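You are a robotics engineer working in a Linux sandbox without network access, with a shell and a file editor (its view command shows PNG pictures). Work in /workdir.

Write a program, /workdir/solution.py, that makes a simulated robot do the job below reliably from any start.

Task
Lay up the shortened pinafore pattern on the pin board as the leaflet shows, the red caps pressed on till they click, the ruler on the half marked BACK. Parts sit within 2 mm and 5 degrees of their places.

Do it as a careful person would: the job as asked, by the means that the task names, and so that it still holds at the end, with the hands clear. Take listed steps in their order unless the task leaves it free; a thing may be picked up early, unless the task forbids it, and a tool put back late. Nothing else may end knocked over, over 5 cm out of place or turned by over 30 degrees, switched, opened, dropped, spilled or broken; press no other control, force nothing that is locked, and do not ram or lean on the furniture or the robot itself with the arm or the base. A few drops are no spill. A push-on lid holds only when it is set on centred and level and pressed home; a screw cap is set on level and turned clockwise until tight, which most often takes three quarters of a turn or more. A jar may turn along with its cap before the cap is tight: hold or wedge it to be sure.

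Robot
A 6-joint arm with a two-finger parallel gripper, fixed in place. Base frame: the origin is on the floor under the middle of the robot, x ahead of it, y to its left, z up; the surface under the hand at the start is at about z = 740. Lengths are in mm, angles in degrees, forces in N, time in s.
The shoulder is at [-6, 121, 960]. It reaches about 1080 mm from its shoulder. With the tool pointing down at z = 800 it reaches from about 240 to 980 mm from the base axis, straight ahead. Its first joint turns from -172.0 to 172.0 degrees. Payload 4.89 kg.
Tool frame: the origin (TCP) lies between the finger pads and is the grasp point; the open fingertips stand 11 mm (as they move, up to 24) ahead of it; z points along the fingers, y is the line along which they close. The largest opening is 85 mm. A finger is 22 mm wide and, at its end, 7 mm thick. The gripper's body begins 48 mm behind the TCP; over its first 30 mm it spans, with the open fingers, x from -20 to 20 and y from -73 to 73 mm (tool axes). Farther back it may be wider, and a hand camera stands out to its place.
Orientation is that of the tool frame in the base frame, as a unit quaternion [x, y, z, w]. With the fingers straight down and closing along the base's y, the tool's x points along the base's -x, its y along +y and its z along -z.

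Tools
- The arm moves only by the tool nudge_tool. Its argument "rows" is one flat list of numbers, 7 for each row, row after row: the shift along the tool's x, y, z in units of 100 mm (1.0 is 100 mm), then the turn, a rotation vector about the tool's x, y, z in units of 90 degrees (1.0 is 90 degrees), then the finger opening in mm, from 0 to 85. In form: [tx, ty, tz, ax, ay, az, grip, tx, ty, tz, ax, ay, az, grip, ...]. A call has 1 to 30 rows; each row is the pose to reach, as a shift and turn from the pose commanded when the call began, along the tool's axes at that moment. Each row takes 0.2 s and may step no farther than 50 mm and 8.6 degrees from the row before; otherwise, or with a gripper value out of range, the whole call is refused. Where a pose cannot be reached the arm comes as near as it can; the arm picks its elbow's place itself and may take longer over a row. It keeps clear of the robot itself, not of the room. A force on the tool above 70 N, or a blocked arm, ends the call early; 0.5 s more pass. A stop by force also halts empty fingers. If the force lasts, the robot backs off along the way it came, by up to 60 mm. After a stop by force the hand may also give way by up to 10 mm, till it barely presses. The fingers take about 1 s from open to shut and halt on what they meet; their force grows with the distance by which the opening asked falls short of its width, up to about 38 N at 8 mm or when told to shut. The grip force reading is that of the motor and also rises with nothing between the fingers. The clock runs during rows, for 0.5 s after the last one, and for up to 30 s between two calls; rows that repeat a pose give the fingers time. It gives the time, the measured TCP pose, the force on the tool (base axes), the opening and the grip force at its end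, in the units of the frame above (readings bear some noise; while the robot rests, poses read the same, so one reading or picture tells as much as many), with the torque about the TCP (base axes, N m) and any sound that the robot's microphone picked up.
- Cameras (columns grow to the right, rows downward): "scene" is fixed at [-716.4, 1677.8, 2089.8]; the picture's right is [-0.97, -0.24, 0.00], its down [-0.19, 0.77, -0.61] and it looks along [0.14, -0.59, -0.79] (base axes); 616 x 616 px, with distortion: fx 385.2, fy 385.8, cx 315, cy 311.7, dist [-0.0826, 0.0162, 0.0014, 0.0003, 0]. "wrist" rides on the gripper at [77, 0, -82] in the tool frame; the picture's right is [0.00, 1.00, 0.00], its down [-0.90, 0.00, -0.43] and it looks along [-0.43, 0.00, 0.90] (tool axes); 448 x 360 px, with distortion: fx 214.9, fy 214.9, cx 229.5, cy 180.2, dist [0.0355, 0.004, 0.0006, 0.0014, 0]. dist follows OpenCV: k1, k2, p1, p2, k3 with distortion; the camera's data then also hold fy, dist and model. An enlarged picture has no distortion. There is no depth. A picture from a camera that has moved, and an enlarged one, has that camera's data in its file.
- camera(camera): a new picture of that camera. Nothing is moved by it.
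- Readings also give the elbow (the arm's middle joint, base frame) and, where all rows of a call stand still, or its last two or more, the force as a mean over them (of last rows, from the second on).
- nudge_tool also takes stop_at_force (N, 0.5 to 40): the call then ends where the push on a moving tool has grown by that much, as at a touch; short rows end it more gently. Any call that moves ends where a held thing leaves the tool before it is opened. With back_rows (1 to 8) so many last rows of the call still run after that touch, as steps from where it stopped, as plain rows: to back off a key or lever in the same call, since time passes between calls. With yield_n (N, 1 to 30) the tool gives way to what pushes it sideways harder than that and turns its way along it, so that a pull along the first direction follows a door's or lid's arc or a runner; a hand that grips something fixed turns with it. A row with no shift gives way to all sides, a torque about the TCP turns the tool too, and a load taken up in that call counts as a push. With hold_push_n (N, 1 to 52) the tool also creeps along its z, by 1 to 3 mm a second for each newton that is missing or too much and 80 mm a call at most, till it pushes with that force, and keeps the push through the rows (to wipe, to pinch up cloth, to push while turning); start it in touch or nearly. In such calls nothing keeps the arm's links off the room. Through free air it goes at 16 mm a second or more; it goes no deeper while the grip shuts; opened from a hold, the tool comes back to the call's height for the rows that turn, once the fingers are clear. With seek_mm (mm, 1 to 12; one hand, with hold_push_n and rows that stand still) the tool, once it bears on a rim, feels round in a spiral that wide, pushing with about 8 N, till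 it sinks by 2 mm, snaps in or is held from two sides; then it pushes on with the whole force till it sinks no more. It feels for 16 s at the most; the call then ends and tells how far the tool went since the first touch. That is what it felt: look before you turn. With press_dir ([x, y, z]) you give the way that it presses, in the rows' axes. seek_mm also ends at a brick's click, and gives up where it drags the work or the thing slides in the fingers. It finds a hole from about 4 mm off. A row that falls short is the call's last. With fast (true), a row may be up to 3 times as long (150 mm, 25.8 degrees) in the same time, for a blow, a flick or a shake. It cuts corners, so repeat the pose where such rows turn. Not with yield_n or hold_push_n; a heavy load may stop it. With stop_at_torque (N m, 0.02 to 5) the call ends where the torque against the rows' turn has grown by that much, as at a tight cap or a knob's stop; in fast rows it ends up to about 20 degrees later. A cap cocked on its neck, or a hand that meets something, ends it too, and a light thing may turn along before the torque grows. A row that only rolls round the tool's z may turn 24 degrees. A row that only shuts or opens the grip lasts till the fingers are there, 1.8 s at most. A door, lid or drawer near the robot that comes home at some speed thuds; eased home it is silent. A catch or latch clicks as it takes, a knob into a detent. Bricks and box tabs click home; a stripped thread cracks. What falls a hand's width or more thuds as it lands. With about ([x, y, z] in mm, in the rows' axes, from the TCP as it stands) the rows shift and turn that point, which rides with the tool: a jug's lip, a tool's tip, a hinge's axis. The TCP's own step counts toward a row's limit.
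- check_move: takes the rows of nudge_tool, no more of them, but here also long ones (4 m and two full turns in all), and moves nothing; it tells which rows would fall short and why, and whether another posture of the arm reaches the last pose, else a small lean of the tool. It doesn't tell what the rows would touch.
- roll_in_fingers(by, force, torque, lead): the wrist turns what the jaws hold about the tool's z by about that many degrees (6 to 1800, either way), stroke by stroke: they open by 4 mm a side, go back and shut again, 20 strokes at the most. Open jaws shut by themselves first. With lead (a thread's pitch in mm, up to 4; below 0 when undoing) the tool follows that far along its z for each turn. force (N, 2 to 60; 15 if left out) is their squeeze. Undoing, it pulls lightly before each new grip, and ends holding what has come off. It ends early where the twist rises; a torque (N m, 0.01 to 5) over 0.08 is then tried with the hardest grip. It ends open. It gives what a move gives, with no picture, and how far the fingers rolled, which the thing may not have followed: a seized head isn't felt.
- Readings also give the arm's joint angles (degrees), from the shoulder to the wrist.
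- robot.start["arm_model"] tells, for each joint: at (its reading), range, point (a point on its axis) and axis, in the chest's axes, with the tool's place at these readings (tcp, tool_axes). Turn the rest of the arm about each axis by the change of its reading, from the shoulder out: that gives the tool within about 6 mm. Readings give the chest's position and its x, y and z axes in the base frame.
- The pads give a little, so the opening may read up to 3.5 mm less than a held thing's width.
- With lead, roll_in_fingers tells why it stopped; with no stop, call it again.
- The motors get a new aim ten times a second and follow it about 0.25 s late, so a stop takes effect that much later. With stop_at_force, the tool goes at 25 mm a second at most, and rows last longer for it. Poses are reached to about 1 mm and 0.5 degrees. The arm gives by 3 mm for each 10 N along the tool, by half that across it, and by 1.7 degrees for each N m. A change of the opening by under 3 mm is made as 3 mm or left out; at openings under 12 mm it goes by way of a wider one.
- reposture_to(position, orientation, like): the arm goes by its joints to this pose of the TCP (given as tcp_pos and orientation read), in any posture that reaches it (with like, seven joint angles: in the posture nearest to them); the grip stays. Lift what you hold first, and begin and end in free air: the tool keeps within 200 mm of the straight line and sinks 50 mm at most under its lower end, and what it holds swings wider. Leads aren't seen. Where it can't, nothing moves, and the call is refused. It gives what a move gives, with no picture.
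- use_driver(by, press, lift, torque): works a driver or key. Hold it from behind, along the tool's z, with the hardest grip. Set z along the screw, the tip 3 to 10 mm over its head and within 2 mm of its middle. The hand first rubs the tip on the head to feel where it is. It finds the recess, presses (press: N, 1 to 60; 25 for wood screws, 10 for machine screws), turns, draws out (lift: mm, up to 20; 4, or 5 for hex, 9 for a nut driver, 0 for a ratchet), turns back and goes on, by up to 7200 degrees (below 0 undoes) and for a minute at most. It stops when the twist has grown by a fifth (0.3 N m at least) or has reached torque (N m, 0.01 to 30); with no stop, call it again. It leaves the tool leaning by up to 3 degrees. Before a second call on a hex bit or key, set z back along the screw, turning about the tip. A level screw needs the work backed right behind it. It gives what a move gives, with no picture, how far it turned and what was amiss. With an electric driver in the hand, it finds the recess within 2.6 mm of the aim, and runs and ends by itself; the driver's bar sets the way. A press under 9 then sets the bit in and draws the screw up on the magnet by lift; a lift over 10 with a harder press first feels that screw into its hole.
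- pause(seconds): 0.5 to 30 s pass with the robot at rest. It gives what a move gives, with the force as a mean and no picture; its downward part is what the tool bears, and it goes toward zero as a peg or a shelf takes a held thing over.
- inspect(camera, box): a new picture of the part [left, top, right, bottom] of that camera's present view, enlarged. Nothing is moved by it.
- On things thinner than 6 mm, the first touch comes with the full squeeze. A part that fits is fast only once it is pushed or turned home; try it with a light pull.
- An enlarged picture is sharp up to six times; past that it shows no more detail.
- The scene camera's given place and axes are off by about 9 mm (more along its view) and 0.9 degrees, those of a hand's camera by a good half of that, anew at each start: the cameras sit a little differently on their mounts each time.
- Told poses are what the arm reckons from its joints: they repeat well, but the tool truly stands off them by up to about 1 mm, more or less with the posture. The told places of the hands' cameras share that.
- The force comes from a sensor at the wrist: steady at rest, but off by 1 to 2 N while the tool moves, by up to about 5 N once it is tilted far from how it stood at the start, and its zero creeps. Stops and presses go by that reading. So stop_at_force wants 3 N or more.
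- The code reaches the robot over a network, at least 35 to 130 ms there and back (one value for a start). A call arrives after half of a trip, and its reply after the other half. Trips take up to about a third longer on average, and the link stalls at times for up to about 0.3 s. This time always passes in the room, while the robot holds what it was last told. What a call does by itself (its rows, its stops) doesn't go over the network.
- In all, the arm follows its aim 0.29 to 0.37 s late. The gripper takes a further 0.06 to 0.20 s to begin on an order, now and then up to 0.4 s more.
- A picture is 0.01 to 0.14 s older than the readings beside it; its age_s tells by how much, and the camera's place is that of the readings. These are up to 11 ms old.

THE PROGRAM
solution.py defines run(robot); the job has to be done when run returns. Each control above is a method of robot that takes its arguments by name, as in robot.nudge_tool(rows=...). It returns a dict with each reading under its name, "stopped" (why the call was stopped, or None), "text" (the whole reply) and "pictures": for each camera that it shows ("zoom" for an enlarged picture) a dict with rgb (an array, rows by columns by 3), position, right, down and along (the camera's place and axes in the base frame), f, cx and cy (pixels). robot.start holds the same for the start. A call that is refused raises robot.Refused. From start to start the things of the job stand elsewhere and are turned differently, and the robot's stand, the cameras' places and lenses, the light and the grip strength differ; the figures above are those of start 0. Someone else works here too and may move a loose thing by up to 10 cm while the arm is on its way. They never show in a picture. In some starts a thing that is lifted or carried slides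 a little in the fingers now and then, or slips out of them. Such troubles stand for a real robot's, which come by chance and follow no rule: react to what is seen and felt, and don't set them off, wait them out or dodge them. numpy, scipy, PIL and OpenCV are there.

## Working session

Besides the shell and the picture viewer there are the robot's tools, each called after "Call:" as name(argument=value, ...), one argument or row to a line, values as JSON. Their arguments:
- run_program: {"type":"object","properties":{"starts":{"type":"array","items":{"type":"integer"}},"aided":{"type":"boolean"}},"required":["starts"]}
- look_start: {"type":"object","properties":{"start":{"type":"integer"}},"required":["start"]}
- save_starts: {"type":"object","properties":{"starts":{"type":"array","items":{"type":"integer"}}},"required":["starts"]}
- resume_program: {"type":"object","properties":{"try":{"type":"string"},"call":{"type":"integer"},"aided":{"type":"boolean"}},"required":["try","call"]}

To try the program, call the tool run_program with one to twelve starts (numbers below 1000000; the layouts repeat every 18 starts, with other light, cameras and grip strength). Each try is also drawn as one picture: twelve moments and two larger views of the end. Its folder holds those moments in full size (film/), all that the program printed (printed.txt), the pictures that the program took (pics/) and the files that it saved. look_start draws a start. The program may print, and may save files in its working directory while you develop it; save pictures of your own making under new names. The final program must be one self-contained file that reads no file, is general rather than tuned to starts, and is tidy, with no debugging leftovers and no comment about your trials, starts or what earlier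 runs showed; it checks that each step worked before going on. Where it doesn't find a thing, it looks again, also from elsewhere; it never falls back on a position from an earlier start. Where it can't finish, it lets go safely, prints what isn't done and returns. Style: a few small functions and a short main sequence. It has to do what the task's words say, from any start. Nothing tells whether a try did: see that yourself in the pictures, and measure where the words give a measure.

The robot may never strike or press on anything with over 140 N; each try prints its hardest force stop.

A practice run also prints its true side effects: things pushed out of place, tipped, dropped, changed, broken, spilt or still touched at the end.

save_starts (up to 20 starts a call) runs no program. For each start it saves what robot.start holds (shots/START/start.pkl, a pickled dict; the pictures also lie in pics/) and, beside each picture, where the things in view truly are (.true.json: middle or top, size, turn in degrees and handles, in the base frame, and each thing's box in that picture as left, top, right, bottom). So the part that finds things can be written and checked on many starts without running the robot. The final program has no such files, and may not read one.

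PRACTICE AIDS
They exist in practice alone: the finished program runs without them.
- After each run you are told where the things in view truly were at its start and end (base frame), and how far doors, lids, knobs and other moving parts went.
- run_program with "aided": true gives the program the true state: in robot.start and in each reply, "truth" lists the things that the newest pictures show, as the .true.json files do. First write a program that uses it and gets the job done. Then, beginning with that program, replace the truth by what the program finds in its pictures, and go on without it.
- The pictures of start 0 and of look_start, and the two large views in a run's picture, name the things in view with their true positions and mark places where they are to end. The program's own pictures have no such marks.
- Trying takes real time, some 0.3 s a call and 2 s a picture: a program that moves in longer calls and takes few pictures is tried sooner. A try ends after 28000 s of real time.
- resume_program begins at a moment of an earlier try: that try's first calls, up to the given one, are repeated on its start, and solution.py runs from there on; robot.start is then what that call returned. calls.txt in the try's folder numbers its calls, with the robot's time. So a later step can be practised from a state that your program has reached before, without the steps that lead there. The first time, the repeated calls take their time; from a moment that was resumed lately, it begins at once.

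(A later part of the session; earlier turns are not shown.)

```bash
cd /workdir && cat src/a_geom.py src/b_shapes.py src/c_vision.py
```

```text
"""Lays up the shortened pinafore pattern on the pin board.

The hand camera finds the parts by their shapes and is calibrated on the board.
Each part is measured in the fingers against the pins before it is lowered, and
checked where it lies afterwards. Poses are 4 x 4 matrices; mm, degrees and N.
"""
import collections
import copy
import itertools

import cv2
import numpy as np
from scipy.spatial.transform import Rotation


class Trouble(Exception):
    """A step did not work out."""


# ---------------------------------------------------------------- poses

def pose(shift=(0, 0, 0), turn=(0, 0, 0)):
    """The pose with this origin and this rotation vector."""
    matrix = np.eye(4)
    matrix[:3, :3] = Rotation.from_rotvec(turn, degrees=True).as_matrix()
    matrix[:3, 3] = shift
    return matrix


def spin(x=0.0, y=0.0, z=0.0):
    return pose(turn=(x, y, z))


def turn_of(matrix):
    return Rotation.from_matrix(matrix[:3, :3]).as_rotvec(degrees=True)


def carry(matrix, points):
    return np.asarray(points, float) @ matrix[:3, :3].T + matrix[:3, 3]


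def raised(matrix, height):
    return pose((0, 0, height)) @ matrix


def tilt_of(matrix):
    return np.degrees(np.arccos(np.clip(matrix[2, 2], -1, 1)))


def bearing(vector):
    return np.degrees(np.arctan2(vector[1], vector[0]))


def levelled(matrix):
    return pose(matrix[:3, 3], (0, 0, bearing(matrix[:3, 0])))


def unit(vectors):
    return vectors / np.maximum(np.linalg.norm(vectors, axis=-1, keepdims=True), 1e-9)


inv = np.linalg.inv


# ---------------------------------------------------------------- the kit
# Sizes are in the board's frame: the origin is the middle of its face, x runs
# towards the half marked BACK and y towards the shoulder straps.

def ring(radius, count, z=0.0, centre=(0, 0)):
    angles = np.arange(count) * 2 * np.pi / count
    return np.c_[centre[0] + radius * np.cos(angles), centre[1] + radius * np.sin(angles), np.full(count, z)]


def turned(profile, centre=(0, 0)):
    """Points on a round body with this profile of (radius, height)."""
    return np.vstack([ring(radius, 36, z, centre) for radius, z in profile])


def box(length, width, centre=(0, 0), yaw=0.0):
    corners = np.array([[-1, -1, 0], [1, -1, 0], [1, 1, 0], [-1, 1, 0]]) * [length / 2, width / 2, 0]
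    return carry(pose((*centre, 0), (0, 0, yaw)), corners)[:, :2]


def grid(middle, half_size, pitch):
    steps = np.arange(-half_size, half_size + 0.1, pitch)
    return np.stack(np.meshgrid(steps, steps), axis=2).reshape(-1, 2) + middle[:2]


def inside(outline, points):
    """Which of the 2D points lie within the outline."""
    a, b = outline[:, None], np.roll(outline, -1, axis=0)[:, None]
    spans = (a[..., 1] > points[:, 1]) != (b[..., 1] > points[:, 1])
    share = (points[:, 1] - a[..., 1]) / np.where(spans, b[..., 1] - a[..., 1], 1)
    return np.sum(spans & (points[:, 0] < a[..., 0] + share * (b[..., 0] - a[..., 0])), axis=0) % 2 == 1


def behind(eye, points, layers):
    """Which points are hidden from the eye by one of the level (outline, height) layers."""
    hidden = np.zeros(len(points), bool)
    for outline, z in layers:
        part = (z - eye[2]) / (points[:, 2] - eye[2])
        hidden |= (part < 1) & inside(outline, (eye + part[:, None] * (points - eye))[:, :2])
    return hidden


def along_outline(corners, pitch):
    """Evenly spaced points of a closed outline and its outward normals there."""
    corners = np.array(corners, float)
    if cv2.contourArea(corners.astype(np.float32), True) < 0:
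        corners = corners[::-1]
    points, normals = [], []
    for a, b in zip(corners, np.roll(corners, -1, axis=0)):
        count = max(1, round(np.linalg.norm(b - a) / pitch))
        points += [a + (b - a) * (i + 0.5) / count for i in range(count)]
        normals += [unit(b - a)[::-1] * [1, -1]] * count
    return np.array(points), np.array(normals)


class Shape:
    """A thing as the camera sees it: a plate with holes, and round bodies on it.

    Its own frame is the board's as it lies in its place, moved to `seat`.
    """

    def __init__(self, name, kind, seat, outline=None, thick=0.0, holes=(), bodies=(), pitch=2.5):
        self.name, self.kind, self.thick, self.bodies = name, kind, thick, list(bodies)
        self.seat, self.model = pose(seat), kind if kind in ('bar', 'cap') else name
        self.holes = np.array([(x - seat[0], y - seat[1], 0) for x, y in holes] or [(0, 0, 0)], float)
        self.rim = self.out = np.zeros((0, 3))
        self.outline = ring(CAP_RADIUS, 12)[:, :2]
        if outline is not None:
            self.outline = np.array(outline, float) - seat[:2]
            points, normals = along_outline(self.outline, pitch)
            self.rim = np.c_[points, np.full(len(points), thick)]
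            self.out = np.c_[normals, np.zeros(len(points))]
        self.outer, self.radius = len(self.rim), np.linalg.norm(self.outline, axis=1).max()
        for hole in self.holes[:len(holes)]:
            self.rim = np.vstack([self.rim, ring(HOLE_RADIUS, 14, thick, hole)])
            self.out = np.vstack([self.out, -ring(1, 14)])
        self.clear = np.ones(len(self.rim), bool)
        self.knob = [(ring(8.5, 12)[:, :2], z) for z in (20, 12, 4) if bodies is KNOB]
        self.layers = self.knob + [(self.outline * 1.05, z) for z in ((CAP_HEIGHT, 9, 0) if kind == 'cap' else (thick,))]

    def surface(self):
        """Points all over the top of the thing."""
        cells = grid((0, 0), self.radius, 4)
        cells = cells[inside(self.outline, cells)]
        return np.vstack([np.c_[cells, np.full(len(cells), self.thick)], self.rim, *(body for body, _ in self.bodies)])

    def alike(self, at):
        """The poses that cannot be told from this one."""
        step = {'cap': 15, 'bar': 180, 'ruler': 180}.get(self.kind, 360)
        return [at @ spin(z=yaw) for yaw in range(0, 360, step)]

    def edges(self, eye):
        """Points of the edges that show from `eye`, the way the edges run there, and their leeway in height.

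        Of a thin wall, either the top or the foot shows best, depending on the light.
        """
        wall = np.sum((eye - self.rim) * self.out, axis=1) > 0
        leeway = wall * (self.thick == PLATE) * PLATE / 2
        runs = np.cross([0, 0, 1], self.out)
        top = self.clear & ~behind(eye, self.rim, self.knob)
        foot = self.clear & wall & (np.arange(len(self.rim)) < self.outer) & (self.thick > PLATE)
        points = [(self.rim - np.outer(leeway, [0, 0, 1]))[top], self.rim[foot] * [1, 1, 0]]
        ways = [runs[top], runs[foot]]
        for body, lowest in self.bodies:
            hull = silhouette(body, eye)
            for a, b in zip(hull, np.roll(hull, -1, axis=0)):
                count = int(np.linalg.norm(b - a) / 1.5) + 1
                if max(a[2], b[2]) > lowest:
                    points.append(a + np.outer((np.arange(count) + 0.5) / count, b - a))
                    ways.append(np.tile(unit(b - a), (count, 1)))
        points = np.vstack(points)
        return points, np.vstack(ways), np.pad(leeway[top], (0, len(points) - top.sum()))


def silhouette(body, eye):
    """The points of a convex body that make its outline as seen from `eye`."""
    ahead = unit(body.mean(axis=0) - eye)
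    across = np.linalg.svd(ahead[None])[2][1:]
    flat = (body - eye) @ across.T / ((body - eye) @ ahead)[:, None]
    return body[cv2.convexHull((flat * 1000).astype(np.float32), returnPoints=False)[:, 0]]


def mirrored(points, side):
    return [(side * x, y) for x, y in points]


HOLE_RADIUS, CAP_RADIUS, CAP_HEIGHT = 3.0, 8.0, 17.5
PLATE, BAR_THICK, BOARD_EDGE, BOARD_THICK, MAT_THICK, KNOB_TOP = 2.5, 8.0, 12.0, 14.0, 9.0, 22.0
TALL_PINS, TALL = [(20, -0.4), (20, -36.4)], 22.5
INNER_PINS, INNER = [(60.3, 26.5), (97.7, -66.25)], 12.5
OUTER_PINS, OUTER = [(80.3, 41.0), (122.25, -62.85)], 10.5
PINS = [(side * x, y, top) for pins, top in ((TALL_PINS, TALL), (INNER_PINS, INNER), (OUTER_PINS, OUTER))
        for x, y in pins for side in (1, -1)]

ARMHOLE = [(4, -17.9), (78, -17.9), (60.1, 56.3), (51.2, 61.7), (47.5, 65.2), (44.8, 69.8), (43.3, 74.4),
           (42.1, 81), (41.7, 88), (41.8, 96), (43, 110.5), (26.1, 113.5), (23.4, 99.2)]
NECKLINE = {1: [(21.9, 91.7), (19.5, 85.2), (17.1, 81.2), (14.3, 77.9), (9.5, 74.8), (4, 72.6)],
            -1: [(20.6, 79.7), (18.8, 72.6), (16.8, 68.6), (13.1, 64.8), (8.9, 62.4), (4, 60.5)]}
SKIRT = [(4, -19), (90.6, -19), (118.2, -87.5), (104, -91.6), (90.5, -95), (75.4, -98.2), (60.6, -100.6),
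         (48, -102), (35.3, -103), (20, -103.4), (4, -103.4)]
STRIP = [(62.4, 53.3), (79.3, -17.4), (91.1, -17.4), (119.3, -87), (140.2, -78.5), (83.5, 61.8)]
KNOB = [(turned([(6, 16), (7.4, 17.8), (7.4, 20), (6.8, 21.3), (5.5, 22)]), 0)]
CAP = [(turned([(7.9, 0), (7.9, 8), (7.9, 16), (7.3, 17.1), (4, 17.5)]), -1)]
ON_ITS_HEAD = pose((0, 0, CAP_HEIGHT), (0, 180, 0))

BOARD = Shape('pin board', 'board', (0, 0, -BOARD_THICK), box(320, 250, (0, -0.5)), BOARD_EDGE, pitch=5, bodies=[
    (turned([(2.45, BOARD_THICK + top - 8), (2.45, BOARD_THICK + top - 3.5), (1.25, BOARD_THICK + top)], (x, y))[::2],
     BOARD_THICK + top - 7) for x, y, top in PINS])
BOARD.clear = (abs(BOARD.rim[:, 0]) > 70) | (BOARD.rim[:, 1] > 0)  # the title runs close along the rest


def resting_cap(tilt):
    """The pose of a cap that touches the ground, tilted that far, with its middle over the origin."""
    at = spin(y=tilt) @ pose((0, 0, -CAP_HEIGHT / 2))
    return raised(at, -carry(at, CAP[0][0])[:, 2].min())


def the_parts():
    """The parts in the order of the leaflet's steps."""
    halves = (('front', -1), ('back', 1))
    parts = [Shape(f'{half} bodice', 'template', (side * 27, 42.7, 0), mirrored(ARMHOLE + NECKLINE[side], side),
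                   PLATE, mirrored([TALL_PINS[0], INNER_PINS[0]], side), KNOB) for half, side in halves]
    parts += [Shape(f'{half} skirt', 'template', (side * 50, -67.4, 0), mirrored(SKIRT, side),
                    PLATE, mirrored([TALL_PINS[1], INNER_PINS[1]], side), KNOB) for half, side in halves]
    parts += [Shape(f'{half} side strip', 'strip', (side * 103, -10.2, 0), mirrored(STRIP, side),
                    PLATE, mirrored(OUTER_PINS, side), KNOB) for half, side in halves]
    parts += [Shape(f'{half} joining bar', 'bar', (side * 20, -18.4, PLATE), box(18, 56, (side * 20, -18.4)),
                    BAR_THICK, mirrored(TALL_PINS, side), pitch=1.5) for half, side in halves]
    parts += [Shape(f'{half} {piece} cap', 'cap', (side * x, y, PLATE + BAR_THICK), bodies=CAP)
              for half, side in halves for piece, (x, y) in zip(('bodice', 'skirt'), TALL_PINS)]
    middle = np.mean(INNER_PINS, axis=0)
    return parts + [Shape('seam ruler', 'ruler', (*middle, PLATE), box(20, 150, middle, 22), PLATE, INNER_PINS, KNOB)]


# ---------------------------------------------------------------- measuring in pictures

def fingertip(opening):
    """How far the fingertips stand ahead of the TCP at this opening."""
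    return np.interp(opening, (0, 16, 30, 50, 70, 85), (24.2, 24.3, 23.5, 21, 16.3, 11))


class View:
    """An undistorted picture of the hand camera, with the hand's pose and opening."""

    def __init__(self, picture, tool, opening):
        self.rgb = cv2.GaussianBlur(picture['rgb'].astype(np.float32), (0, 0), 0.7)
        self.f, self.centre = picture['f'], np.array([picture['cx'], picture['cy']])
        self.told = pose(picture['position'])
        axes = np.c_[picture['right'], picture['down'], picture['along']]
        self.told[:3, :3] = Rotation.from_matrix(axes).as_matrix()
        self.camera, self.tool, self.opening = self.told, tool, opening

    def project(self, points):
        local = carry(inv(self.camera), points)
        return self.centre + self.f * local[:, :2] / np.maximum(local[:, 2:], 1)

    def colours(self, pixels):
        pixels = pixels.astype(np.float32)
        return cv2.remap(self.rgb, pixels[..., 0], pixels[..., 1], cv2.INTER_LINEAR, borderMode=cv2.BORDER_REPLICATE)

    def shows(self, points):
        """Which points are inside the picture and not behind the gripper."""
        pixels = self.project(points)
        clear = np.all((pixels > 4) & (pixels < np.array(self.rgb.shape[1::-1]) - 5), axis=1)
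        eye = carry(inv(self.tool), self.camera[:3, 3])
        rays = carry(inv(self.tool), points) - eye
        for x in (13, 6, 0, -6, -12):
            part = (x - eye[0]) / np.minimum(rays[:, 0], -1e-6)
            y, back = abs(eye[1] + part * rays[:, 1]), fingertip(self.opening) - eye[2] - part * rays[:, 2]
            side = y - self.opening / 2
            outer_side = np.interp(back, (9, 10, 37, 42, 43, 63), (8.5, 13.5, 13.5, 18, 32, 45))
            clear &= ~((part < 1) & (back > 0) & ((side > -1.5) | (back > 48)) & (side < outer_side))
        return clear


def covered(view, points, things):
    """Which points are hidden behind one of the (shape, pose) things."""
    hidden = np.zeros(len(points), bool)
    for shape, at in things:
        hidden |= behind(carry(inv(at), view.camera[:3, 3]), carry(inv(at), points), shape.layers)
    return hidden


def edge_gaps(view, shape, at, reach, things=()):
    """Looks for the shape's edges within `reach` mm of where the pose puts them.

    Gives the edge points, the directions across the edges and how far off each
    edge was found; NaN where none was.
    """
    eye = view.camera[:3, 3]
    points, ways, leeway = shape.edges(carry(inv(at), eye))
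    points, ways = carry(at, points), ways @ at[:3, :3].T
    keep = view.shows(points) & ~covered(view, points, things)
    points, ways = points[keep], ways[keep]
    if not len(points):
        return points, ways, np.zeros(0)
    across = unit(np.cross(points - eye, ways))
    leeway = leeway[keep] * abs(across @ at[:3, 2])
    pixels = view.project(points)
    run = unit(view.project(points + 0.1 * ways) - pixels)
    normal = run[:, ::-1] * [1, -1]
    scale = np.sum((view.project(points + 0.1 * across) - pixels) * normal, axis=1) * 10
    width = np.maximum((reach + leeway) * abs(scale), 1.5)
    steps = np.arange(-np.ceil(width.max()) - 2, np.ceil(width.max()) + 2.1, 0.5)
    lines = pixels[:, None] + steps[:, None] * normal[:, None]
    profile = sum(view.colours(lines + side * run[:, None]) for side in (-1.5, 0, 1.5)) / 3
    slope = np.linalg.norm(profile[:, 2:] - profile[:, :-2], axis=2)
    before, here, after, steps = slope[:, :-2], slope[:, 1:-1], slope[:, 2:], steps[2:-2]
    peaks = (here >= before) & (here > after) & (here > 4) & (abs(steps) <= width[:, None])
    merit = peaks * np.sqrt(here) * np.exp(-(steps / width[:, None]) ** 2)
    best = np.arange(len(points)), merit.argmax(axis=1)
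    bend = np.maximum(2 * here - before - after, 1e-6)[best]
    gaps = (steps[best[1]] + 0.25 * (after - before)[best] / bend) / scale
    return points, across, np.where(peaks[best], gaps - np.clip(gaps, -leeway, leeway), np.nan)


def support(views, shape, at, things=(), within=0.5):
    """The share of the shape's visible edges that the pictures show in their place."""
    gaps = np.concatenate([edge_gaps(view, shape, at, within * 1.5, things)[2] for view in views])
    return np.sum(abs(gaps) < within) / max(len(gaps), 25)


def fit(views, shape, at, reach=4.0, slack=(20, 20, 20, 20, 20, 20), things=(), mount=None):
    """Moves the pose till the shape's edges lie on those in the pictures.

    `slack` is how far the pose may be off, along and about the base axes. With
    `mount`, the camera's error on its mount is fitted too, and set in place.
    """
    first, size = at, 6 if mount is None else 12
    stiff = 1 / np.r_[slack[:3], np.radians(slack[3:]), 20, 20, 20, np.radians([2, 2, 2])][:size]
    for width in np.geomspace(reach, 0.7, 8).tolist() + [0.7]:
        drift = np.r_[at[:3, 3] - first[:3, 3], np.radians(turn_of(at @ inv(first))), np.zeros(6)][:size]
        rows, goals = [np.diag(stiff)], [-drift * stiff]
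        for view in views:
            points, across, gaps = edge_gaps(view, shape, at, width, things)
            points, across, gaps = (values[np.isfinite(gaps)] for values in (points, across, gaps))
            weight = np.where(gaps == 0, 0.1, 0.5) / np.hypot(0.3 * width, gaps) / max(1, 1.5 * width)
            axes, eye = view.camera[:3, :3], view.camera[:3, 3]
            slopes = np.c_[across, np.cross(points - at[:3, 3], across),
                           -across @ axes, -np.cross(points - eye, across) @ axes]
            rows.append(slopes[:, :size] * weight[:, None])
            goals.append(gaps * weight)
        step = np.linalg.lstsq(np.vstack(rows), np.concatenate(goals), rcond=None)[0]
        at = pose(at[:3, 3] + step[:3], np.degrees(step[3:6])) @ pose(-at[:3, 3]) @ at
        if mount is not None:
            mount[:] = mount @ pose(step[6:9], np.degrees(step[9:]))
            for view in views:
                view.camera = view.told @ mount
    return at
```

```bash
cd /workdir && cat src/d_arm.py src/e_search.py
```

```text
# ---------------------------------------------------------------- the arm

SHOULDER, ARM_OFFSET, WRIST_LINK, HAND_LENGTH, FULL_STRETCH = np.array([60, 0, 960]), 134, 100, 242, 813
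DOWNWARD, WIDE_OPEN, FINGER_HALF = spin(y=180), 85.0, 11.0

Posture = collections.namedtuple('Posture', 'swing stretch roll wrist')


def posture(tool):
    """The first joint's angle, the arm's stretch, the last joint's angle and the wrist's two joints at this pose."""
    wrist = tool[:3, 3] - HAND_LENGTH * tool[:3, 2] - SHOULDER
    swing = np.arctan2(wrist[1], wrist[0]) - np.arcsin(min(1, ARM_OFFSET / np.hypot(*wrist[:2])))
    hinge = np.array([-np.sin(swing), np.cos(swing), 0])
    joints = np.array([wrist, wrist - WRIST_LINK * unit(np.cross(tool[:3, 2], hinge))])
    stretch = np.linalg.norm(joints[1] - ARM_OFFSET * hinge)
    return Posture(np.degrees(swing), stretch, bearing((hinge @ tool[:3, 1], hinge @ tool[:3, 0])), joints + SHOULDER)


def in_reach(tool, spare=0.0):
    stance = posture(tool)
    return 185 < stance.stretch < FULL_STRETCH - spare and abs(stance.roll) < 166


def coordinates(tool):
    """Position, lean and yaw of a pose; the yaw counts the way the last joint can go."""
    axis = np.cross([0, 0, -1], tool[:3, 2])
    lean = unit(axis) * (180 - tilt_of(tool))
    yaw, stance = bearing((pose(turn=-lean) @ tool @ DOWNWARD)[:3, 0]), posture(tool)
    return np.r_[tool[:3, 3], lean, yaw + 360 * round((stance.swing - stance.roll - yaw) / 360)]


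def line(start, goal, step):
    """Poses on the straight way to the goal, at most `step` mm and 7 degrees apart."""
    first, way = coordinates(start), coordinates(goal) - coordinates(start)
    count = int(max(np.linalg.norm(way[:3]) / step, (np.linalg.norm(way[3:6]) + abs(way[6])) / 7)) + 1
    stops = first + np.outer(np.arange(1, count + 1) / count, way)
    return [pose(stop[:3], stop[3:6]) @ spin(z=stop[6]) @ DOWNWARD for stop in stops]


class Arm:
    """Moves the hand and takes its pictures.

    `at` is the TCP's pose as read, `aim` as commanded; `held` is the part in the fingers and its pose there.
    """

    def __init__(self, robot):
        self.robot, self.grip, self.held, self.clicked = robot, WIDE_OPEN, None, False
        self.read(robot.start)
        self.lens = View(robot.start['pictures']['wrist'], self.at, self.opening)
        self.bracket = inv(self.at) @ self.lens.told
        self.mount, self.aim = np.eye(4), self.at

    def read(self, reply):
        self.at = pose(reply['tcp_pos'], Rotation.from_quat(reply['orientation']).as_rotvec(degrees=True))
        self.opening, self.force = reply['grip_width'], np.array(reply['wrist_force'])
        self.clicked |= 'snap' in reply['text'] or 'click' in reply['text']
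        return reply

    def off(self, goal):
        """How far the hand is from the pose, with a degree counted as 1.5 mm."""
        error = inv(goal) @ self.at
        return max(*abs(error[:3, 3]), *abs(turn_of(error)) * 1.5)

    def follow(self, poses, **options):
        """Goes through the poses; tells whether it was stopped on the way."""
        for batch in (poses[first:first + 30] for first in range(0, len(poses), 30)):
            steps = [inv(self.aim) @ goal for goal in batch]
            rows = [float(value) for step in steps for value in (*step[:3, 3] / 100, *turn_of(step) / 90, self.grip)]
            try:
                stopped = self.read(self.robot.nudge_tool(rows=rows, **options))['stopped'] is not None
            except self.robot.Refused as refusal:
                raise Trouble(f'a move was refused ({refusal})') from refusal
            self.aim = self.at if stopped else batch[-1]
            if stopped:
                return True
        return False

    def go(self, poses):
        """Goes through poses in free air."""
        stopped = self.follow(poses)
        if self.off(self.aim) > 1:
            self.aim = self.at
        if stopped or self.off(poses[-1]) > 10:
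            raise Trouble('the hand was stopped on its way')

    def feel(self, goal, force, step=2.0):
        """Goes slowly to the pose, till it pushes with that force; gives how far it fell short."""
        self.follow(line(self.aim, goal, step), stop_at_force=force)
        return np.linalg.norm(self.at[:3, 3] - goal[:3, 3])

    def settle(self, goal):
        """Goes to the pose in free air, as closely as the arm can."""
        self.go(line(self.aim, goal, 30))
        for _ in range(2):
            if self.off(goal) > 0.55:
                self.aim = self.at
                self.go([goal])

    def above(self, tool, floor):
        """The pose, raised as far as it takes to keep the hand and what it holds over the floor."""
        tips = np.c_[box(2 * FINGER_HALF, self.opening + 16), np.full(4, fingertip(0))]
        points = np.vstack([tips, ring(50, 8, -78), ring(25, 8, -72, (80, 0))])
        if self.held:
            points = np.vstack([points, carry(self.held[1], self.held[0].surface())])
        return raised(tool, max(0, floor - carry(tool, points)[:, 2].min()))

    def rise(self, floor):
        clear = self.above(self.aim, floor)
        if clear[2, 3] > self.aim[2, 3] + 3:
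            self.go(line(self.aim, clear, 25))

    def travel(self, goal, floor, opening=None):
        """Goes up, across over the floor and down to the pose, and sets the opening on the way across."""
        self.rise(floor)
        self.grip = self.grip if opening is None else opening
        way = [self.above(tool, floor) for tool in line(self.aim, self.above(goal, floor), 35)]
        self.go(way)
        if way[-1][2, 3] > goal[2, 3] + 1:
            self.go(line(self.aim, goal, 25))

    def set_grip(self, opening):
        self.grip = opening
        self.follow([self.aim] * 3)

    def look(self, points):
        """A picture that frames the points, taken at rest."""
        self.read(self.robot.pause(seconds=0.5))
        self.lens.camera, size = self.at @ self.bracket @ self.mount, np.array(self.lens.rgb.shape[1::-1], float)
        pixels = np.clip(self.lens.project(points), 0, size)
        span = size * np.clip(np.max((np.ptp(pixels, axis=0) + 16) / size), 1 / 5, 1)
        low = np.clip((pixels.min(axis=0) + pixels.max(axis=0) - span) / 2, 0, size - span)
        reply = self.robot.inspect(camera='wrist', box=[int(value) for value in (*low, *(low + span))])
        view = View(reply['pictures']['zoom'], self.at, self.opening)
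        view.camera = view.told @ self.mount
        return view

    def viewpoint(self, target, distance, yaw=None, slant=11, aside=0.0, leeway=48):
        """A pose from which the camera sees the target clear of the fingers, as near that slant as the arm can."""
        yaw = bearing(target - SHOULDER) if yaw is None else yaw
        for change in sorted(range(-leeway, min(leeway, 60 - slant) + 1, 3), key=abs):
            camera = pose(target, (0, 0, yaw)) @ spin(y=-slant - change) @ pose((0, aside, distance))
            tool = camera @ spin(y=11) @ DOWNWARD @ pose(-self.bracket[:3, 3])
            if in_reach(tool, 3):
                return tool
        return None


# ---------------------------------------------------------------- finding things

def disc(size):
    return cv2.getStructuringElement(cv2.MORPH_ELLIPSE, (int(size) | 1,) * 2)


def opened(mask, size):
    return cv2.morphologyEx(mask.astype(np.uint8), cv2.MORPH_OPEN, disc(size)) > 0


def closed(mask, size):
    return ~opened(~mask, size)


def colour_marks(rgb, cell):
    """Where a picture shows the mat, the board, a dark knob, a red cap, or yellow and brown parts."""
    red, green, blue = rgb.transpose(2, 0, 1)
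    around = cv2.morphologyEx(green, cv2.MORPH_CLOSE, disc(27 / cell))
    mat = (green > 1.2 * red + 2) & (green > blue)
    cap = (red > 1.4 * green) & (red > green + 15) & (green - blue < 0.45 * (red - green))
    warm = (red > 1.55 * blue) & (green > 1.2 * blue) & (red > green)
    slate = ~mat & (red < 1.35 * blue) & (green < 1.25 * np.median(green[mat] if mat.any() else 0))
    return {'mat': mat, 'slate': slate, 'knob': opened((green < 0.68 * around) & ~mat & ~cap, 8 / cell),
            'warm': opened(warm, 10 / cell), 'red': opened(closed(cap, 9 / cell), 6 / cell)}


def board_only(view):
    """A copy of the view that shows nothing but the area of the board."""
    plain = copy.copy(view)
    area = opened(closed(colour_marks(view.rgb, 3)['slate'], 11), 25)
    plain.rgb = cv2.GaussianBlur(np.dstack([area * np.float32(255)] * 3), (0, 0), 1)
    return plain


def rectangle(points):
    """The middle, the long and short side and the long side's direction of the box round the points."""
    middle, sides, yaw = cv2.minAreaRect(points.astype(np.float32))
    return middle, sorted(sides)[::-1], yaw + 90 * (sides[0] < sides[1])


def level(height):
    return lambda xy: np.full(len(xy), height - PLATE)


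def edge_directions(rgb):
    """The edges of a picture as complex numbers of twice their angle, of length 1 where they are clear."""
    light = np.log(rgb + 25)
    slope = cv2.Sobel(light, -1, 0, 1) + 1j * cv2.Sobel(light, -1, 1, 0)
    field = np.sum(slope ** 2, axis=2) / (np.sum(abs(slope) ** 2, axis=2) + 0.12 ** 2)
    return cv2.GaussianBlur(field.real, (0, 0), 1.2) + 1j * cv2.GaussianBlur(field.imag, (0, 0), 1.2)


class Chart:
    """Pictures laid flat on the ground, as if seen from straight above."""

    def __init__(self, views, middle, half_size, ground, cell=1.0):
        self.corner, self.cell, self.ground = np.array(middle[:2]) - half_size, cell, ground
        self.cells = self.corner + cell * np.indices((2 * np.array(half_size) / cell).astype(int)).transpose(1, 2, 0)
        flat = self.cells.reshape(-1, 2)
        points, shape = np.c_[flat, ground(flat) + PLATE], self.cells.shape[:2]
        self.field, self.marks, best = np.zeros(shape, np.complex64), {}, np.zeros(shape)
        for view in views:
            rgb = view.colours(view.project(points).reshape(*shape, 2))
            seen = view.shows(points).reshape(shape)
            rays = view.camera[:3, 3] - points
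            merit = seen * (view.f * rays[:, 2] ** 2 / np.linalg.norm(rays, axis=1) ** 3).reshape(shape)
            self.field, best = np.where(merit > best, edge_directions(rgb), self.field), np.maximum(merit, best)
            for name, mask in colour_marks(rgb, cell).items():
                self.marks[name] = self.marks.get(name, False) | mask & seen

    def near(self, point, radius):
        return np.linalg.norm(self.cells - point[:2], axis=2) < radius

    def blobs(self, mask, least_area):
        """The places of the cells of each patch of the mask."""
        count, labels, stats, _ = cv2.connectedComponentsWithStats(mask.astype(np.uint8))
        return [self.cells[labels == i] for i in range(1, count) if stats[i, 4] * self.cell ** 2 >= least_area]

    def lying(self, xy, yaw=0.0):
        return pose((*xy, self.ground(np.array([xy]))[0]), (0, 0, yaw))

    def matches(self, shape, where, count=4):
        """The best (score, pose) pairs of the shape's outline, with its origin within the mask."""
        spots = 2 * np.argwhere(where[::2, ::2])
        margin = int(shape.radius / self.cell) + 2
        field = np.pad(self.field, margin)
        starts = (spots + margin) @ [field.shape[1], 1]
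        rim, out = shape.rim[:, :2] @ [1, 1j] / self.cell, shape.out[:, :2] @ [1, 1j]
        yaws = np.arange(0, 360, 2.5)
        scores = np.zeros((len(yaws), len(spots)))
        for row, turn in zip(scores, np.exp(1j * np.radians(yaws))):
            offsets = (np.round((rim * turn).real) * field.shape[1] + np.round((rim * turn).imag)).astype(int)
            row[:] = (field.take(starts[:, None] + offsets) @ np.conj(out * turn).astype(np.complex64) ** 2).real
        found = []
        while len(spots) and len(found) < count and scores.max() > 0:
            row, spot = np.unravel_index(scores.argmax(), scores.shape)
            found.append((scores[row, spot] / len(rim), self.lying(self.cells[tuple(spots[spot])], yaws[row])))
            scores[:, np.linalg.norm(spots - spots[spot], axis=1) * self.cell < 20] = 0
        return found

    def sightings(self, shape, where):
        """The (score, pose) pairs of places where this part may lie."""
        if shape.kind == 'cap':
            return [(0.5, self.lying(cells.mean(axis=0))) for cells in self.blobs(self.marks['red'] & where, 90)]
        mark = self.marks['warm' if shape.kind in ('strip', 'bar') else 'knob']
        return self.matches(shape, where & (cv2.dilate(mark.astype(np.uint8), disc(9)) > 0))


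def crossing(eyes, points):
    """The point nearest to the lines of sight from the eyes through the points."""
    across = [np.eye(3) - np.outer(way, way) for way in unit(np.array(points) - eyes)]
    return np.linalg.solve(sum(across), sum(matrix @ eye for matrix, eye in zip(across, eyes)))


def tilted(at, height, angles):
    """The pose, and the same tilted every way by these angles about the point at that height."""
    tilts = np.vstack([np.zeros(3), *(ring(angle, 6 if angle < 10 else 8) for angle in angles)])
    return [at @ pose((0, 0, height), tilt) @ pose((0, 0, -height)) for tilt in tilts]


def best_fit(views, shape, starts, things=(), slack=(20, 20, 20, 20, 20, 20), reach=5.0):
    """The best supported (support, pose) pair of the fits from these starts."""
    best = (0.0, starts[0])
    for start in starts:
        at = fit(views, shape, fit(views, shape, start, reach, slack, things), 1.5, slack, things)
        share = np.mean([support(views, shape, at, things, within) for within in (0.3, 0.6)])
        best = max(best, (share, at), key=lambda pair: pair[0])
        if best[0] > 0.94:
            break
    return best


def measure(views, shape, near):
    """The (support, pose) pair of a part that lies anyhow near that pose, from two close views."""
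    seen = []
    for view in views:
        chart = Chart([view], near[:3, 3], [shape.radius + 35] * 2, level(near[2, 3] + PLATE))
        found = chart.sightings(shape, chart.near(near[:3, 3], 35))
        if not found:
            return 0.0, near
        seen.append(max(found, key=lambda pair: pair[0] - np.linalg.norm((pair[1] - near)[:3, 3]) / 1000)[1])
    middle = crossing([view.camera[:3, 3] for view in views], [at[:3, 3] + [0, 0, PLATE] for at in seen])
    if shape.kind == 'cap':
        turns = [np.eye(4)] + [spin(z=yaw) @ spin(y=90) for yaw in range(0, 180, 30)]
        return best_fit(views, shape, [pose(middle) @ turn @ pose((0, 0, -CAP_HEIGHT / 2)) for turn in turns])
    flat = pose(middle - [0, 0, shape.thick], (0, 0, bearing(seen[0][:3, 0])))
    return best_fit(views, shape, [at @ spin(z=half) for at in tilted(flat, shape.thick, (7, 18, 32))
                                   for half in (0, 180)[:1 + (shape.kind == 'strip')]])


def bore_shade(view, face):
    """How bright the middle of the cap's face at this pose is against its rim; only its upper half is sure to show."""
    shades = []
    for points, rank in ((np.vstack([ring(1, 8), ring(2, 16)]), 10), (ring(5.7, 24), 30)):
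        upper = carry(face, points[points @ face[2, :3] > -0.6])
        shades.append(np.percentile(view.colours(view.project(upper)[None])[0, :, 0], rank))
    return shades[0] / max(shades[1], 1)
```

```bash
cd /workdir && cat src/f_bench.py src/g_grasp.py
```

```text
# ---------------------------------------------------------------- the work bench

TABLE_GUESS = 740.0


class Bench:
    """What is known of the table: the mat, the board, the parts laid up and the loose ones."""

    def __init__(self, arm):
        self.arm, self.parts, self.laid, self.loose, self.setbacks = arm, the_parts(), [], [], 0
        self.table, self.mat, self.mat_outline, self.board = TABLE_GUESS, None, None, None

    def place_of(self, part):
        return self.board @ pose((0, 0, BOARD_THICK)) @ part.seat

    def on_board(self):
        return [(part, self.place_of(part)) for part in self.laid]

    def ground(self, xy):
        """The height of the table, mat or board at these places."""
        height = np.full(len(xy), self.table)
        for at, outline, top in ((self.mat, self.mat_outline, MAT_THICK),
                                 (self.board, BOARD.outline, MAT_THICK + BOARD_THICK)):
            local = (xy - at[:2, 3]) @ at[:2, :2]
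            height[np.all(abs(local) < outline.max(axis=0), axis=1)] = self.table + top
        return height

    def floor(self):
        """The height above which nothing on the table is in the way."""
        return self.table + 62

    def has_room(self, tool):
        """Whether the wrist stays clear of the table, of the leaflet behind the mat and of what is beside the table."""
        if self.mat is None:
            return True
        x, y, z = carry(inv(self.mat), posture(tool).wrist).T
        return bool(np.all((x < 200) & (abs(y) < 600) & (z > 110)))

    def obstacles(self, around, but=None):
        """Points on all that is near that place, except on the loose part at the pose `but`."""
        cells = np.vstack([grid(around, 50, 2), grid(around, 220, 8)])
        rim = along_outline(self.mat_outline, 2)[0]
        across, up = grid((0, 0), 240, 6).T
        leaflet = np.c_[self.mat_outline[:, 0].max() + 15 + (up + 240) * 0.4, across, (up + 240) * 0.6]
        things = [(BOARD, self.board)] + self.on_board() + [item for item in self.loose if item[1] is not but]
        points = np.vstack([np.c_[cells, self.ground(cells)], carry(self.mat, leaflet),
                            carry(self.mat, np.c_[rim, np.full(len(rim), MAT_THICK)]),
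                            *(carry(at, shape.surface()) for shape, at in things)])
        return points[np.linalg.norm(points[:, :2] - around[:2], axis=1) < 220]

    def free_spot(self, part, near):
        """A level and empty place within easy reach, not far from `near`."""
        spots = carry(self.mat, [(x, y, 0) for x in (-260, -70, 0, 70) for y in range(-330, 331, 30)])[:, :2]
        strain = np.maximum(abs(np.linalg.norm(spots - SHOULDER[:2], axis=1) - 520) - 80, 0)
        for spot in spots[np.argsort(np.linalg.norm(spots - near[:2], axis=1) + 10 * strain)]:
            points = self.obstacles(spot)
            heights = points[np.linalg.norm(points[:, :2] - spot, axis=1) < max(part.radius + 8, 60), 2]
            if np.ptp(heights) < 1:
                return pose((*spot, heights[0]))
        raise Trouble('there is no free place on the table')

    def view_of(self, target, radius, distance, **stance):
        """A picture of what lies within `radius` of the target, or None if the arm cannot get there."""
        tool = self.arm.viewpoint(np.array(target, float), distance, **stance)
        if tool is None or not self.has_room(tool):
            return None
        self.arm.travel(tool, self.floor() + 10, None if self.arm.held else WIDE_OPEN)
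        return self.arm.look(target + ring(radius, 4))

    def close_views(self, target, radius, distance=190):
        """Two pictures from different sides."""
        views = []
        for aside in (-55, 55, 0, -110, 110):
            view = self.view_of(target, radius, distance, aside=aside)
            views += [view] * (view is not None)
            if len(views) == 2:
                return views
        raise Trouble('the camera cannot get near enough')

    def spot_board(self, target):
        """The board's rough pose, if it shows in a picture taken over that place."""
        for _ in range(3):
            view = self.view_of((*target, self.table), 600, 450)
            if view is None:
                break
            chart = Chart([view], target, (450, 450), level(self.table + MAT_THICK + BOARD_THICK), 2.5)
            patches = chart.blobs(opened(chart.marks['slate'], 9), 15000)
            if not patches:
                break
            target, sides, yaw = rectangle(max(patches, key=len))
            if np.allclose(sides, (320, 250), atol=30):
                return pose((*target, self.table + MAT_THICK), (0, 0, yaw))
        return None

    def calibrate(self, board):
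        """Fits the board and the camera's mount to views from all round; the pins tell its ends apart."""
        outward, mount, slack = bearing(board[:3, 3] - SHOULDER), np.eye(4), (30, 30, 30, 0.1, 0.1, 5)
        stances = ((0, 11, -130), (0, 11, 130), (0, 38, 0), (-40, 5, 0), (-110, 20, 70), (-40, 30, -70),
                   (10, -12, 0), (55, 25, 70), (110, 15, -70))
        views = [self.view_of(board[:3, 3] + [0, 0, 20], 170, 270, yaw=outward + turn, slant=slant, aside=aside)
                 for turn, slant, aside in stances]
        views = [view for view in views if view is not None]
        areas = [board_only(view) for view in views]
        for reach in (40, 8):
            board = fit(areas, BOARD, levelled(board), reach, slack, mount=mount)
        for view in views:
            view.camera = view.told @ mount
        board = max((board, board @ spin(z=180)), key=lambda at: support(views, BOARD, at, within=2))
        for reach in (4, 2, 1.5):
            board = fit(views, BOARD, levelled(board), reach, slack, mount=mount)
        if len(views) >= 4 and support(views, BOARD, board) > 0.5:
            self.board, self.arm.mount, self.table = board, mount, board[2, 3] - MAT_THICK

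    def find_board(self):
        for target in ((650, 300), (600, 100), (550, 500), (450, 250), (750, 250)):
            rough = self.spot_board(target)
            if rough is not None:
                self.calibrate(rough)
            if self.board is not None:
                return
        raise Trouble('the pin board was not found')

    def find_mat(self, views):
        """The mat's pose, with x pointing away from the robot, and its outline."""
        chart = Chart(views, self.board[:3, 3], (400, 650), level(self.table + MAT_THICK), 2.0)
        middle, sides, yaw = rectangle(np.vstack(chart.blobs(opened(chart.marks['mat'], 3), 8000)))
        self.mat, self.mat_outline = pose((*middle, self.table), (0, 0, yaw % 180 - 90)), box(*sides[::-1])

    def survey(self, slant=11):
        """Looks over the whole table and notes where the loose parts lie."""
        middle = self.board[:3, 3] if self.mat is None else self.mat[:3, 3]
        views = []
        for column, y in enumerate(np.arange(-450, 451, 225)):
            for x in (-290, -100, 90)[::(-1) ** column]:
                target = np.array([middle[0] + x, middle[1] + y, self.table])
                views.append(self.view_of(target, 165, 330, slant=slant))
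        self.take_stock([view for view in views if view is not None])

    def take_stock(self, views):
        if self.mat is None:
            self.find_mat(views)
        chart = Chart(views, self.mat[:3, 3] - [90, 0, 0], (340, 620), self.ground)
        local = (chart.cells - self.mat[:2, 3]) @ self.mat[:2, :2]
        where = (local[..., 0] < self.mat_outline[:, 0].max() + 15) | (abs(local[..., 1]) > 240)
        for part, at in self.on_board():
            where &= ~chart.near(at[:3, 3], 14)
        wanted = [part for part in self.parts if part not in self.laid]
        missing = collections.Counter(part.model for part in wanted)
        models = {part.model: part for part in wanted}.values()
        found = [(score, part, at) for part in models for score, at in chart.sightings(part, where) if score > 0.15]
        self.loose = []
        for _, part, at in sorted(found, key=lambda item: -item[0]):
            taken = any(inside(other.outline, carry(inv(its), [at[:3, 3]])[:, :2])[0] for other, its in self.loose)
            if part.kind == 'cap' or missing[part.model] > 0 and not taken:
                self.loose.append((part, at))
                missing[part.model] -= 1

    def forget(self, at):
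        self.loose = [item for item in self.loose if item[1] is not at]

    def at_rest(self, views, cap, at):
        """The cap's pose, set square on the ground if it nearly stands or lies there."""
        middle, tilt = carry(at, [(0, 0, CAP_HEIGHT / 2)]), 90 * round(tilt_of(at) / 90)
        rest = pose((*middle[0, :2], self.ground(middle[:, :2])[0]), (0, 0, bearing(at[:3, 2]))) @ resting_cap(tilt)
        if abs(tilt - tilt_of(at)) < 12 and abs(rest[2, 3] - at[2, 3]) < 4:
            return fit(views, cap, rest, 1.5, (5, 5, 0.01, 0.01, 0.01, 10))
        return at

    def right_way_up(self, views, cap, at):
        """The cap's pose with its z from the bore to the top and its y level; looks at an end of a lying cap."""
        at = self.at_rest(views, cap, at if at[2, 2] > 0 else at @ ON_ITS_HEAD)
        if tilt_of(at) > 50:
            for end in sorted((at, at @ ON_ITS_HEAD), key=lambda end: end[:3, 2] @ (end[:3, 3] - SHOULDER)):
                view = self.view_of(end[:3, 3], 28, 190, yaw=bearing(-end[:3, 2]), slant=45, leeway=18)
                if view is not None:
                    views, at = [view], end
                    break
        if np.mean([bore_shade(view, at @ ON_ITS_HEAD) for view in views]) < 0.78:
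            at = at @ ON_ITS_HEAD
        return at @ spin(z=bearing(-at[2, :2]))

    def examine(self, part, near):
        """The exact pose of a loose part that was seen near that pose, or None."""
        views = self.close_views(near[:3, 3] + [0, 0, 5], part.radius + 26)
        share, at = measure(views, part, near)
        if share < 0.6 or any(other.kind == part.kind and np.hypot(*(at - its)[:2, 3]) < 9 for other, its in self.on_board()):
            return None
        return self.right_way_up(views, part, at) if part.kind == 'cap' else at

    def find(self, part):
        """The pose of a loose part of this make; looks over the table again if it is not where it was seen."""
        for slant in (None, 11, 24):
            if slant:
                self.survey(slant)
            for near in [at for other, at in self.loose if other.model == part.model]:
                self.forget(near)
                at = self.examine(part, near)
                if at is not None:
                    self.loose.append((part, at))
                    return at
        raise Trouble(f'the {part.name} was not found')

    def track_board(self, views, things):
        """Fits the board anew, as the arm sees it from where it is now."""
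        at = fit(views, BOARD, self.board, 3, (3, 3, 0.7, 0.02, 0.02, 0.7), things)
        if support(views, BOARD, at, things) < 0.45:
            raise Trouble('the pin board is no longer where it was')
        self.board = levelled(at)

    def follow_board(self):
        """Finds the board again, which may have been moved."""
        middle = self.board[:3, 3]
        views = self.close_views(middle, 300, 400)
        chart = Chart(views, middle, (340, 340), level(middle[2] + BOARD_EDGE), 2.0)
        starts = [pose((*at[:2, 3], middle[2]), (0, 0, bearing(at[:3, 0]) + half))
                  for _, at in chart.matches(BOARD, chart.near(middle, 130), 2) for half in (0, 180)]
        starts = [at for at in [self.board] + starts if at[:3, 0] @ self.board[:3, 0] > 0]
        self.board = levelled(best_fit(views, BOARD, starts, self.on_board(), (20, 20, 0.02, 0.01, 0.01, 5))[1])

    def shows_in_place(self, part):
        """Whether the part is seen to lie flat on its pins."""
        views = self.close_views(self.place_of(part)[:3, 3], max(part.radius + 26, 60))
        others = [item for item in self.on_board() if item[0] is not part]
        self.track_board(views, others + [(part, self.place_of(part))])
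        share, at = best_fit(views, part, [self.place_of(part)], others, (5, 5, 2, 2, 2, 5), 2)
        errors = carry(inv(self.place_of(part)) @ at, part.holes) - part.holes
        return share > 0.55 and np.all(abs(errors) < (1.8, 1.8, 3)) and tilt_of(at) < 5

    def note_laid(self, part):
        self.laid.append(part)
        self.loose = [item for item in self.loose if np.linalg.norm((item[1] - self.place_of(part))[:3, 3]) > 10]


# ---------------------------------------------------------------- choosing a grasp

LEANS, LEAST_BITE = (0, 10, -10, 20, -20, 25, -25, 30, -30, 35, -35, 40, -40, 45, 50), 4.4

Grasp = collections.namedtuple('Grasp', 'tool width opening cost')
Move = collections.namedtuple('Move', 'grasp start goal')


def pinches(width, touch, yaws, lows, shifts=(0,), resting=np.eye(4)):
    """Grasps of a thing in that resting pose whose pads reach well over the line between the `touch` points.

    `lows` are heights of the fingertips' lowest corners over the ground, `shifts` move the fingers along it.
    """
    touch, reach = carry(resting, np.linspace(*touch, 9)), fingertip(width)
    for yaw, lean, low, shift in itertools.product(yaws, LEANS, lows, shifts):
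        tips = low + FINGER_HALF * abs(np.sin(np.radians(lean)))
        aside = (tips - touch[:, 2].mean()) * np.tan(np.radians(lean)) + shift
        tool = spin(z=yaw) @ pose((aside, 0, tips)) @ spin(y=lean) @ DOWNWARD @ pose((0, 0, -reach))
        x, _, z = carry(inv(tool), touch).T
        bite = np.minimum(FINGER_HALF - abs(x), reach - z).max()
        for play in (6, 3) if bite > LEAST_BITE else ():
            cost = abs(lean) / 8 + max(0, 10 - bite) / 2 + abs(shift) / 3 + (6 - play) / 2 + (low - lows[0]) / 4
            yield Grasp(inv(resting) @ tool, width, width + 2 * play, cost)


def grasps(part):
    if part.kind == 'bar':
        return [*pinches(18, ((0, -8, BAR_THICK), (0, 8, BAR_THICK)), (90,), (1.6, 3.2), (0, 8, -8)),
                *pinches(56, ((-8, 0, BAR_THICK), (8, 0, BAR_THICK)), (0,), (1.6, 3.2), (0, 5, -5))]
    if part.kind == 'cap':
        axis, shifts = ((0, 0, 1), (0, 0, CAP_HEIGHT - 1.5)), (0, 3, -3, 6, -6)
        return [*pinches(2 * CAP_RADIUS, axis, (0,), (2.5, 6, 10.5), shifts),
                *pinches(2 * CAP_RADIUS, axis, (0,), (1.6, 3.2, 10.5), shifts, resting_cap(180)),
                *pinches(2 * CAP_RADIUS, axis, (0, 180), (1.6, 3.2), shifts, resting_cap(90)),
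                *pinches(CAP_HEIGHT, axis, (90, 270), (1.6, 3.2), shifts, resting_cap(90))]
    yaws = bearing(part.holes[1] - part.holes[0]) + np.arange(0, 360, 15)
    return list(pinches(15, [(0, 0, KNOB_TOP - 3)] * 2, yaws, (6, 10)))


def clearance(tool, grasp, points):
    """How near the points come to the fingers, the gripper's body or the camera; below 0 where they are in the way."""
    x, y, z = carry(inv(tool), points).T
    back = fingertip(grasp.width) - z
    outside = abs(y) - np.minimum(grasp.opening / 2 + 7 + 0.7 * np.maximum(back - 12, 0), 75)
    fingers = np.maximum.reduce([-3 * back, abs(x) - FINGER_HALF - 0.4 * np.clip(back - 30, 0, 25), outside])
    body = np.maximum(z + 72, np.hypot(x, y) - 52)
    camera = np.maximum.reduce([z + 70, abs(x - 55) - 52, abs(y) - 28])
    return np.minimum.reduce([fingers, body, camera]).min()


def easiest(bench, grasp, poses, points):
    """The (cost, pose) pair of the part's pose at which this grasp is easiest; the cost is infinite if it suits none."""
    best = (np.inf, None)
    for at in poses:
        tool = at @ grasp.tool
        cost = ((180 - tilt_of(tool)) / 22) ** 2
        if tilt_of(tool) > 120 and cost < best[0] and in_reach(tool) and bench.has_room(tool):
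            stance = posture(tool)
            cost += (stance.roll / 140) ** 4 + max(0, stance.stretch - 803) / 4
            room = clearance(tool, grasp, points) if cost < best[0] else 0
            if room > 0.8:
                best = min(best, (cost + max(0, 4.5 - room), at), key=lambda pair: pair[0])
    return best


def beside(part, at, points):
    """The points without those of the pins in the part's holes."""
    local = carry(inv(at), points)
    return points[(local[:, 2] < 2) | (np.linalg.norm(local[:, None, :2] - part.holes[:, :2], axis=2).min(axis=1) > 4.5)]


def plan(bench, part, at, goals, most_lean=180):
    """The best move that takes the part from its pose to one of the goals, or None; setbacks vary the choice."""
    near_start, near_goal = (beside(part, end, bench.obstacles(end[:3, 3], at)) for end in (at, goals[0]))
    least, move, dice = np.inf, None, np.random.default_rng(bench.setbacks)
    for grasp in sorted(grasps(part), key=lambda grasp: grasp.cost):
        hidden = max(0, -carry(inv(grasp.tool), part.holes)[:, 0].min()) / 60
        cost = grasp.cost + hidden + dice.uniform(0, 2 * min(bench.setbacks, 4))
        if cost < least and 180 - tilt_of(grasp.tool) <= most_lean:
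            taking, start = easiest(bench, grasp, part.alike(at), near_start)
            leaving, goal = easiest(bench, grasp, goals if start is not None else [], near_goal)
            if cost + taking + leaving < least:
                least, move = cost + taking + leaving, Move(grasp, start, goal)
    return move


def plan_regrasp(bench, part, at):
    """A move that sets the part down where it is easier to take.

    A cap is stood upright, or else laid on its side. So that it can be turned
    in a firm grasp, it is let go a little aslant and tips the rest of the way.
    """
    spot, choices = bench.free_spot(part, at[:3, 3]), [[np.eye(4)]]
    if part.kind == 'cap':
        tilts = ((0,), (16, 0, 90), (106, 90))[round(tilt_of(at) / 90)]
        choices = [[resting_cap(tilt) @ spin(z=half) for half in (0, 180)] for tilt in tilts]
    for ends in choices:
        move = plan(bench, part, at, [spot @ spin(z=yaw) @ end for yaw in range(0, 360, 15) for end in ends])
        if move is not None:
            return move
    raise Trouble(f'there is no way to take the {part.name}')
```

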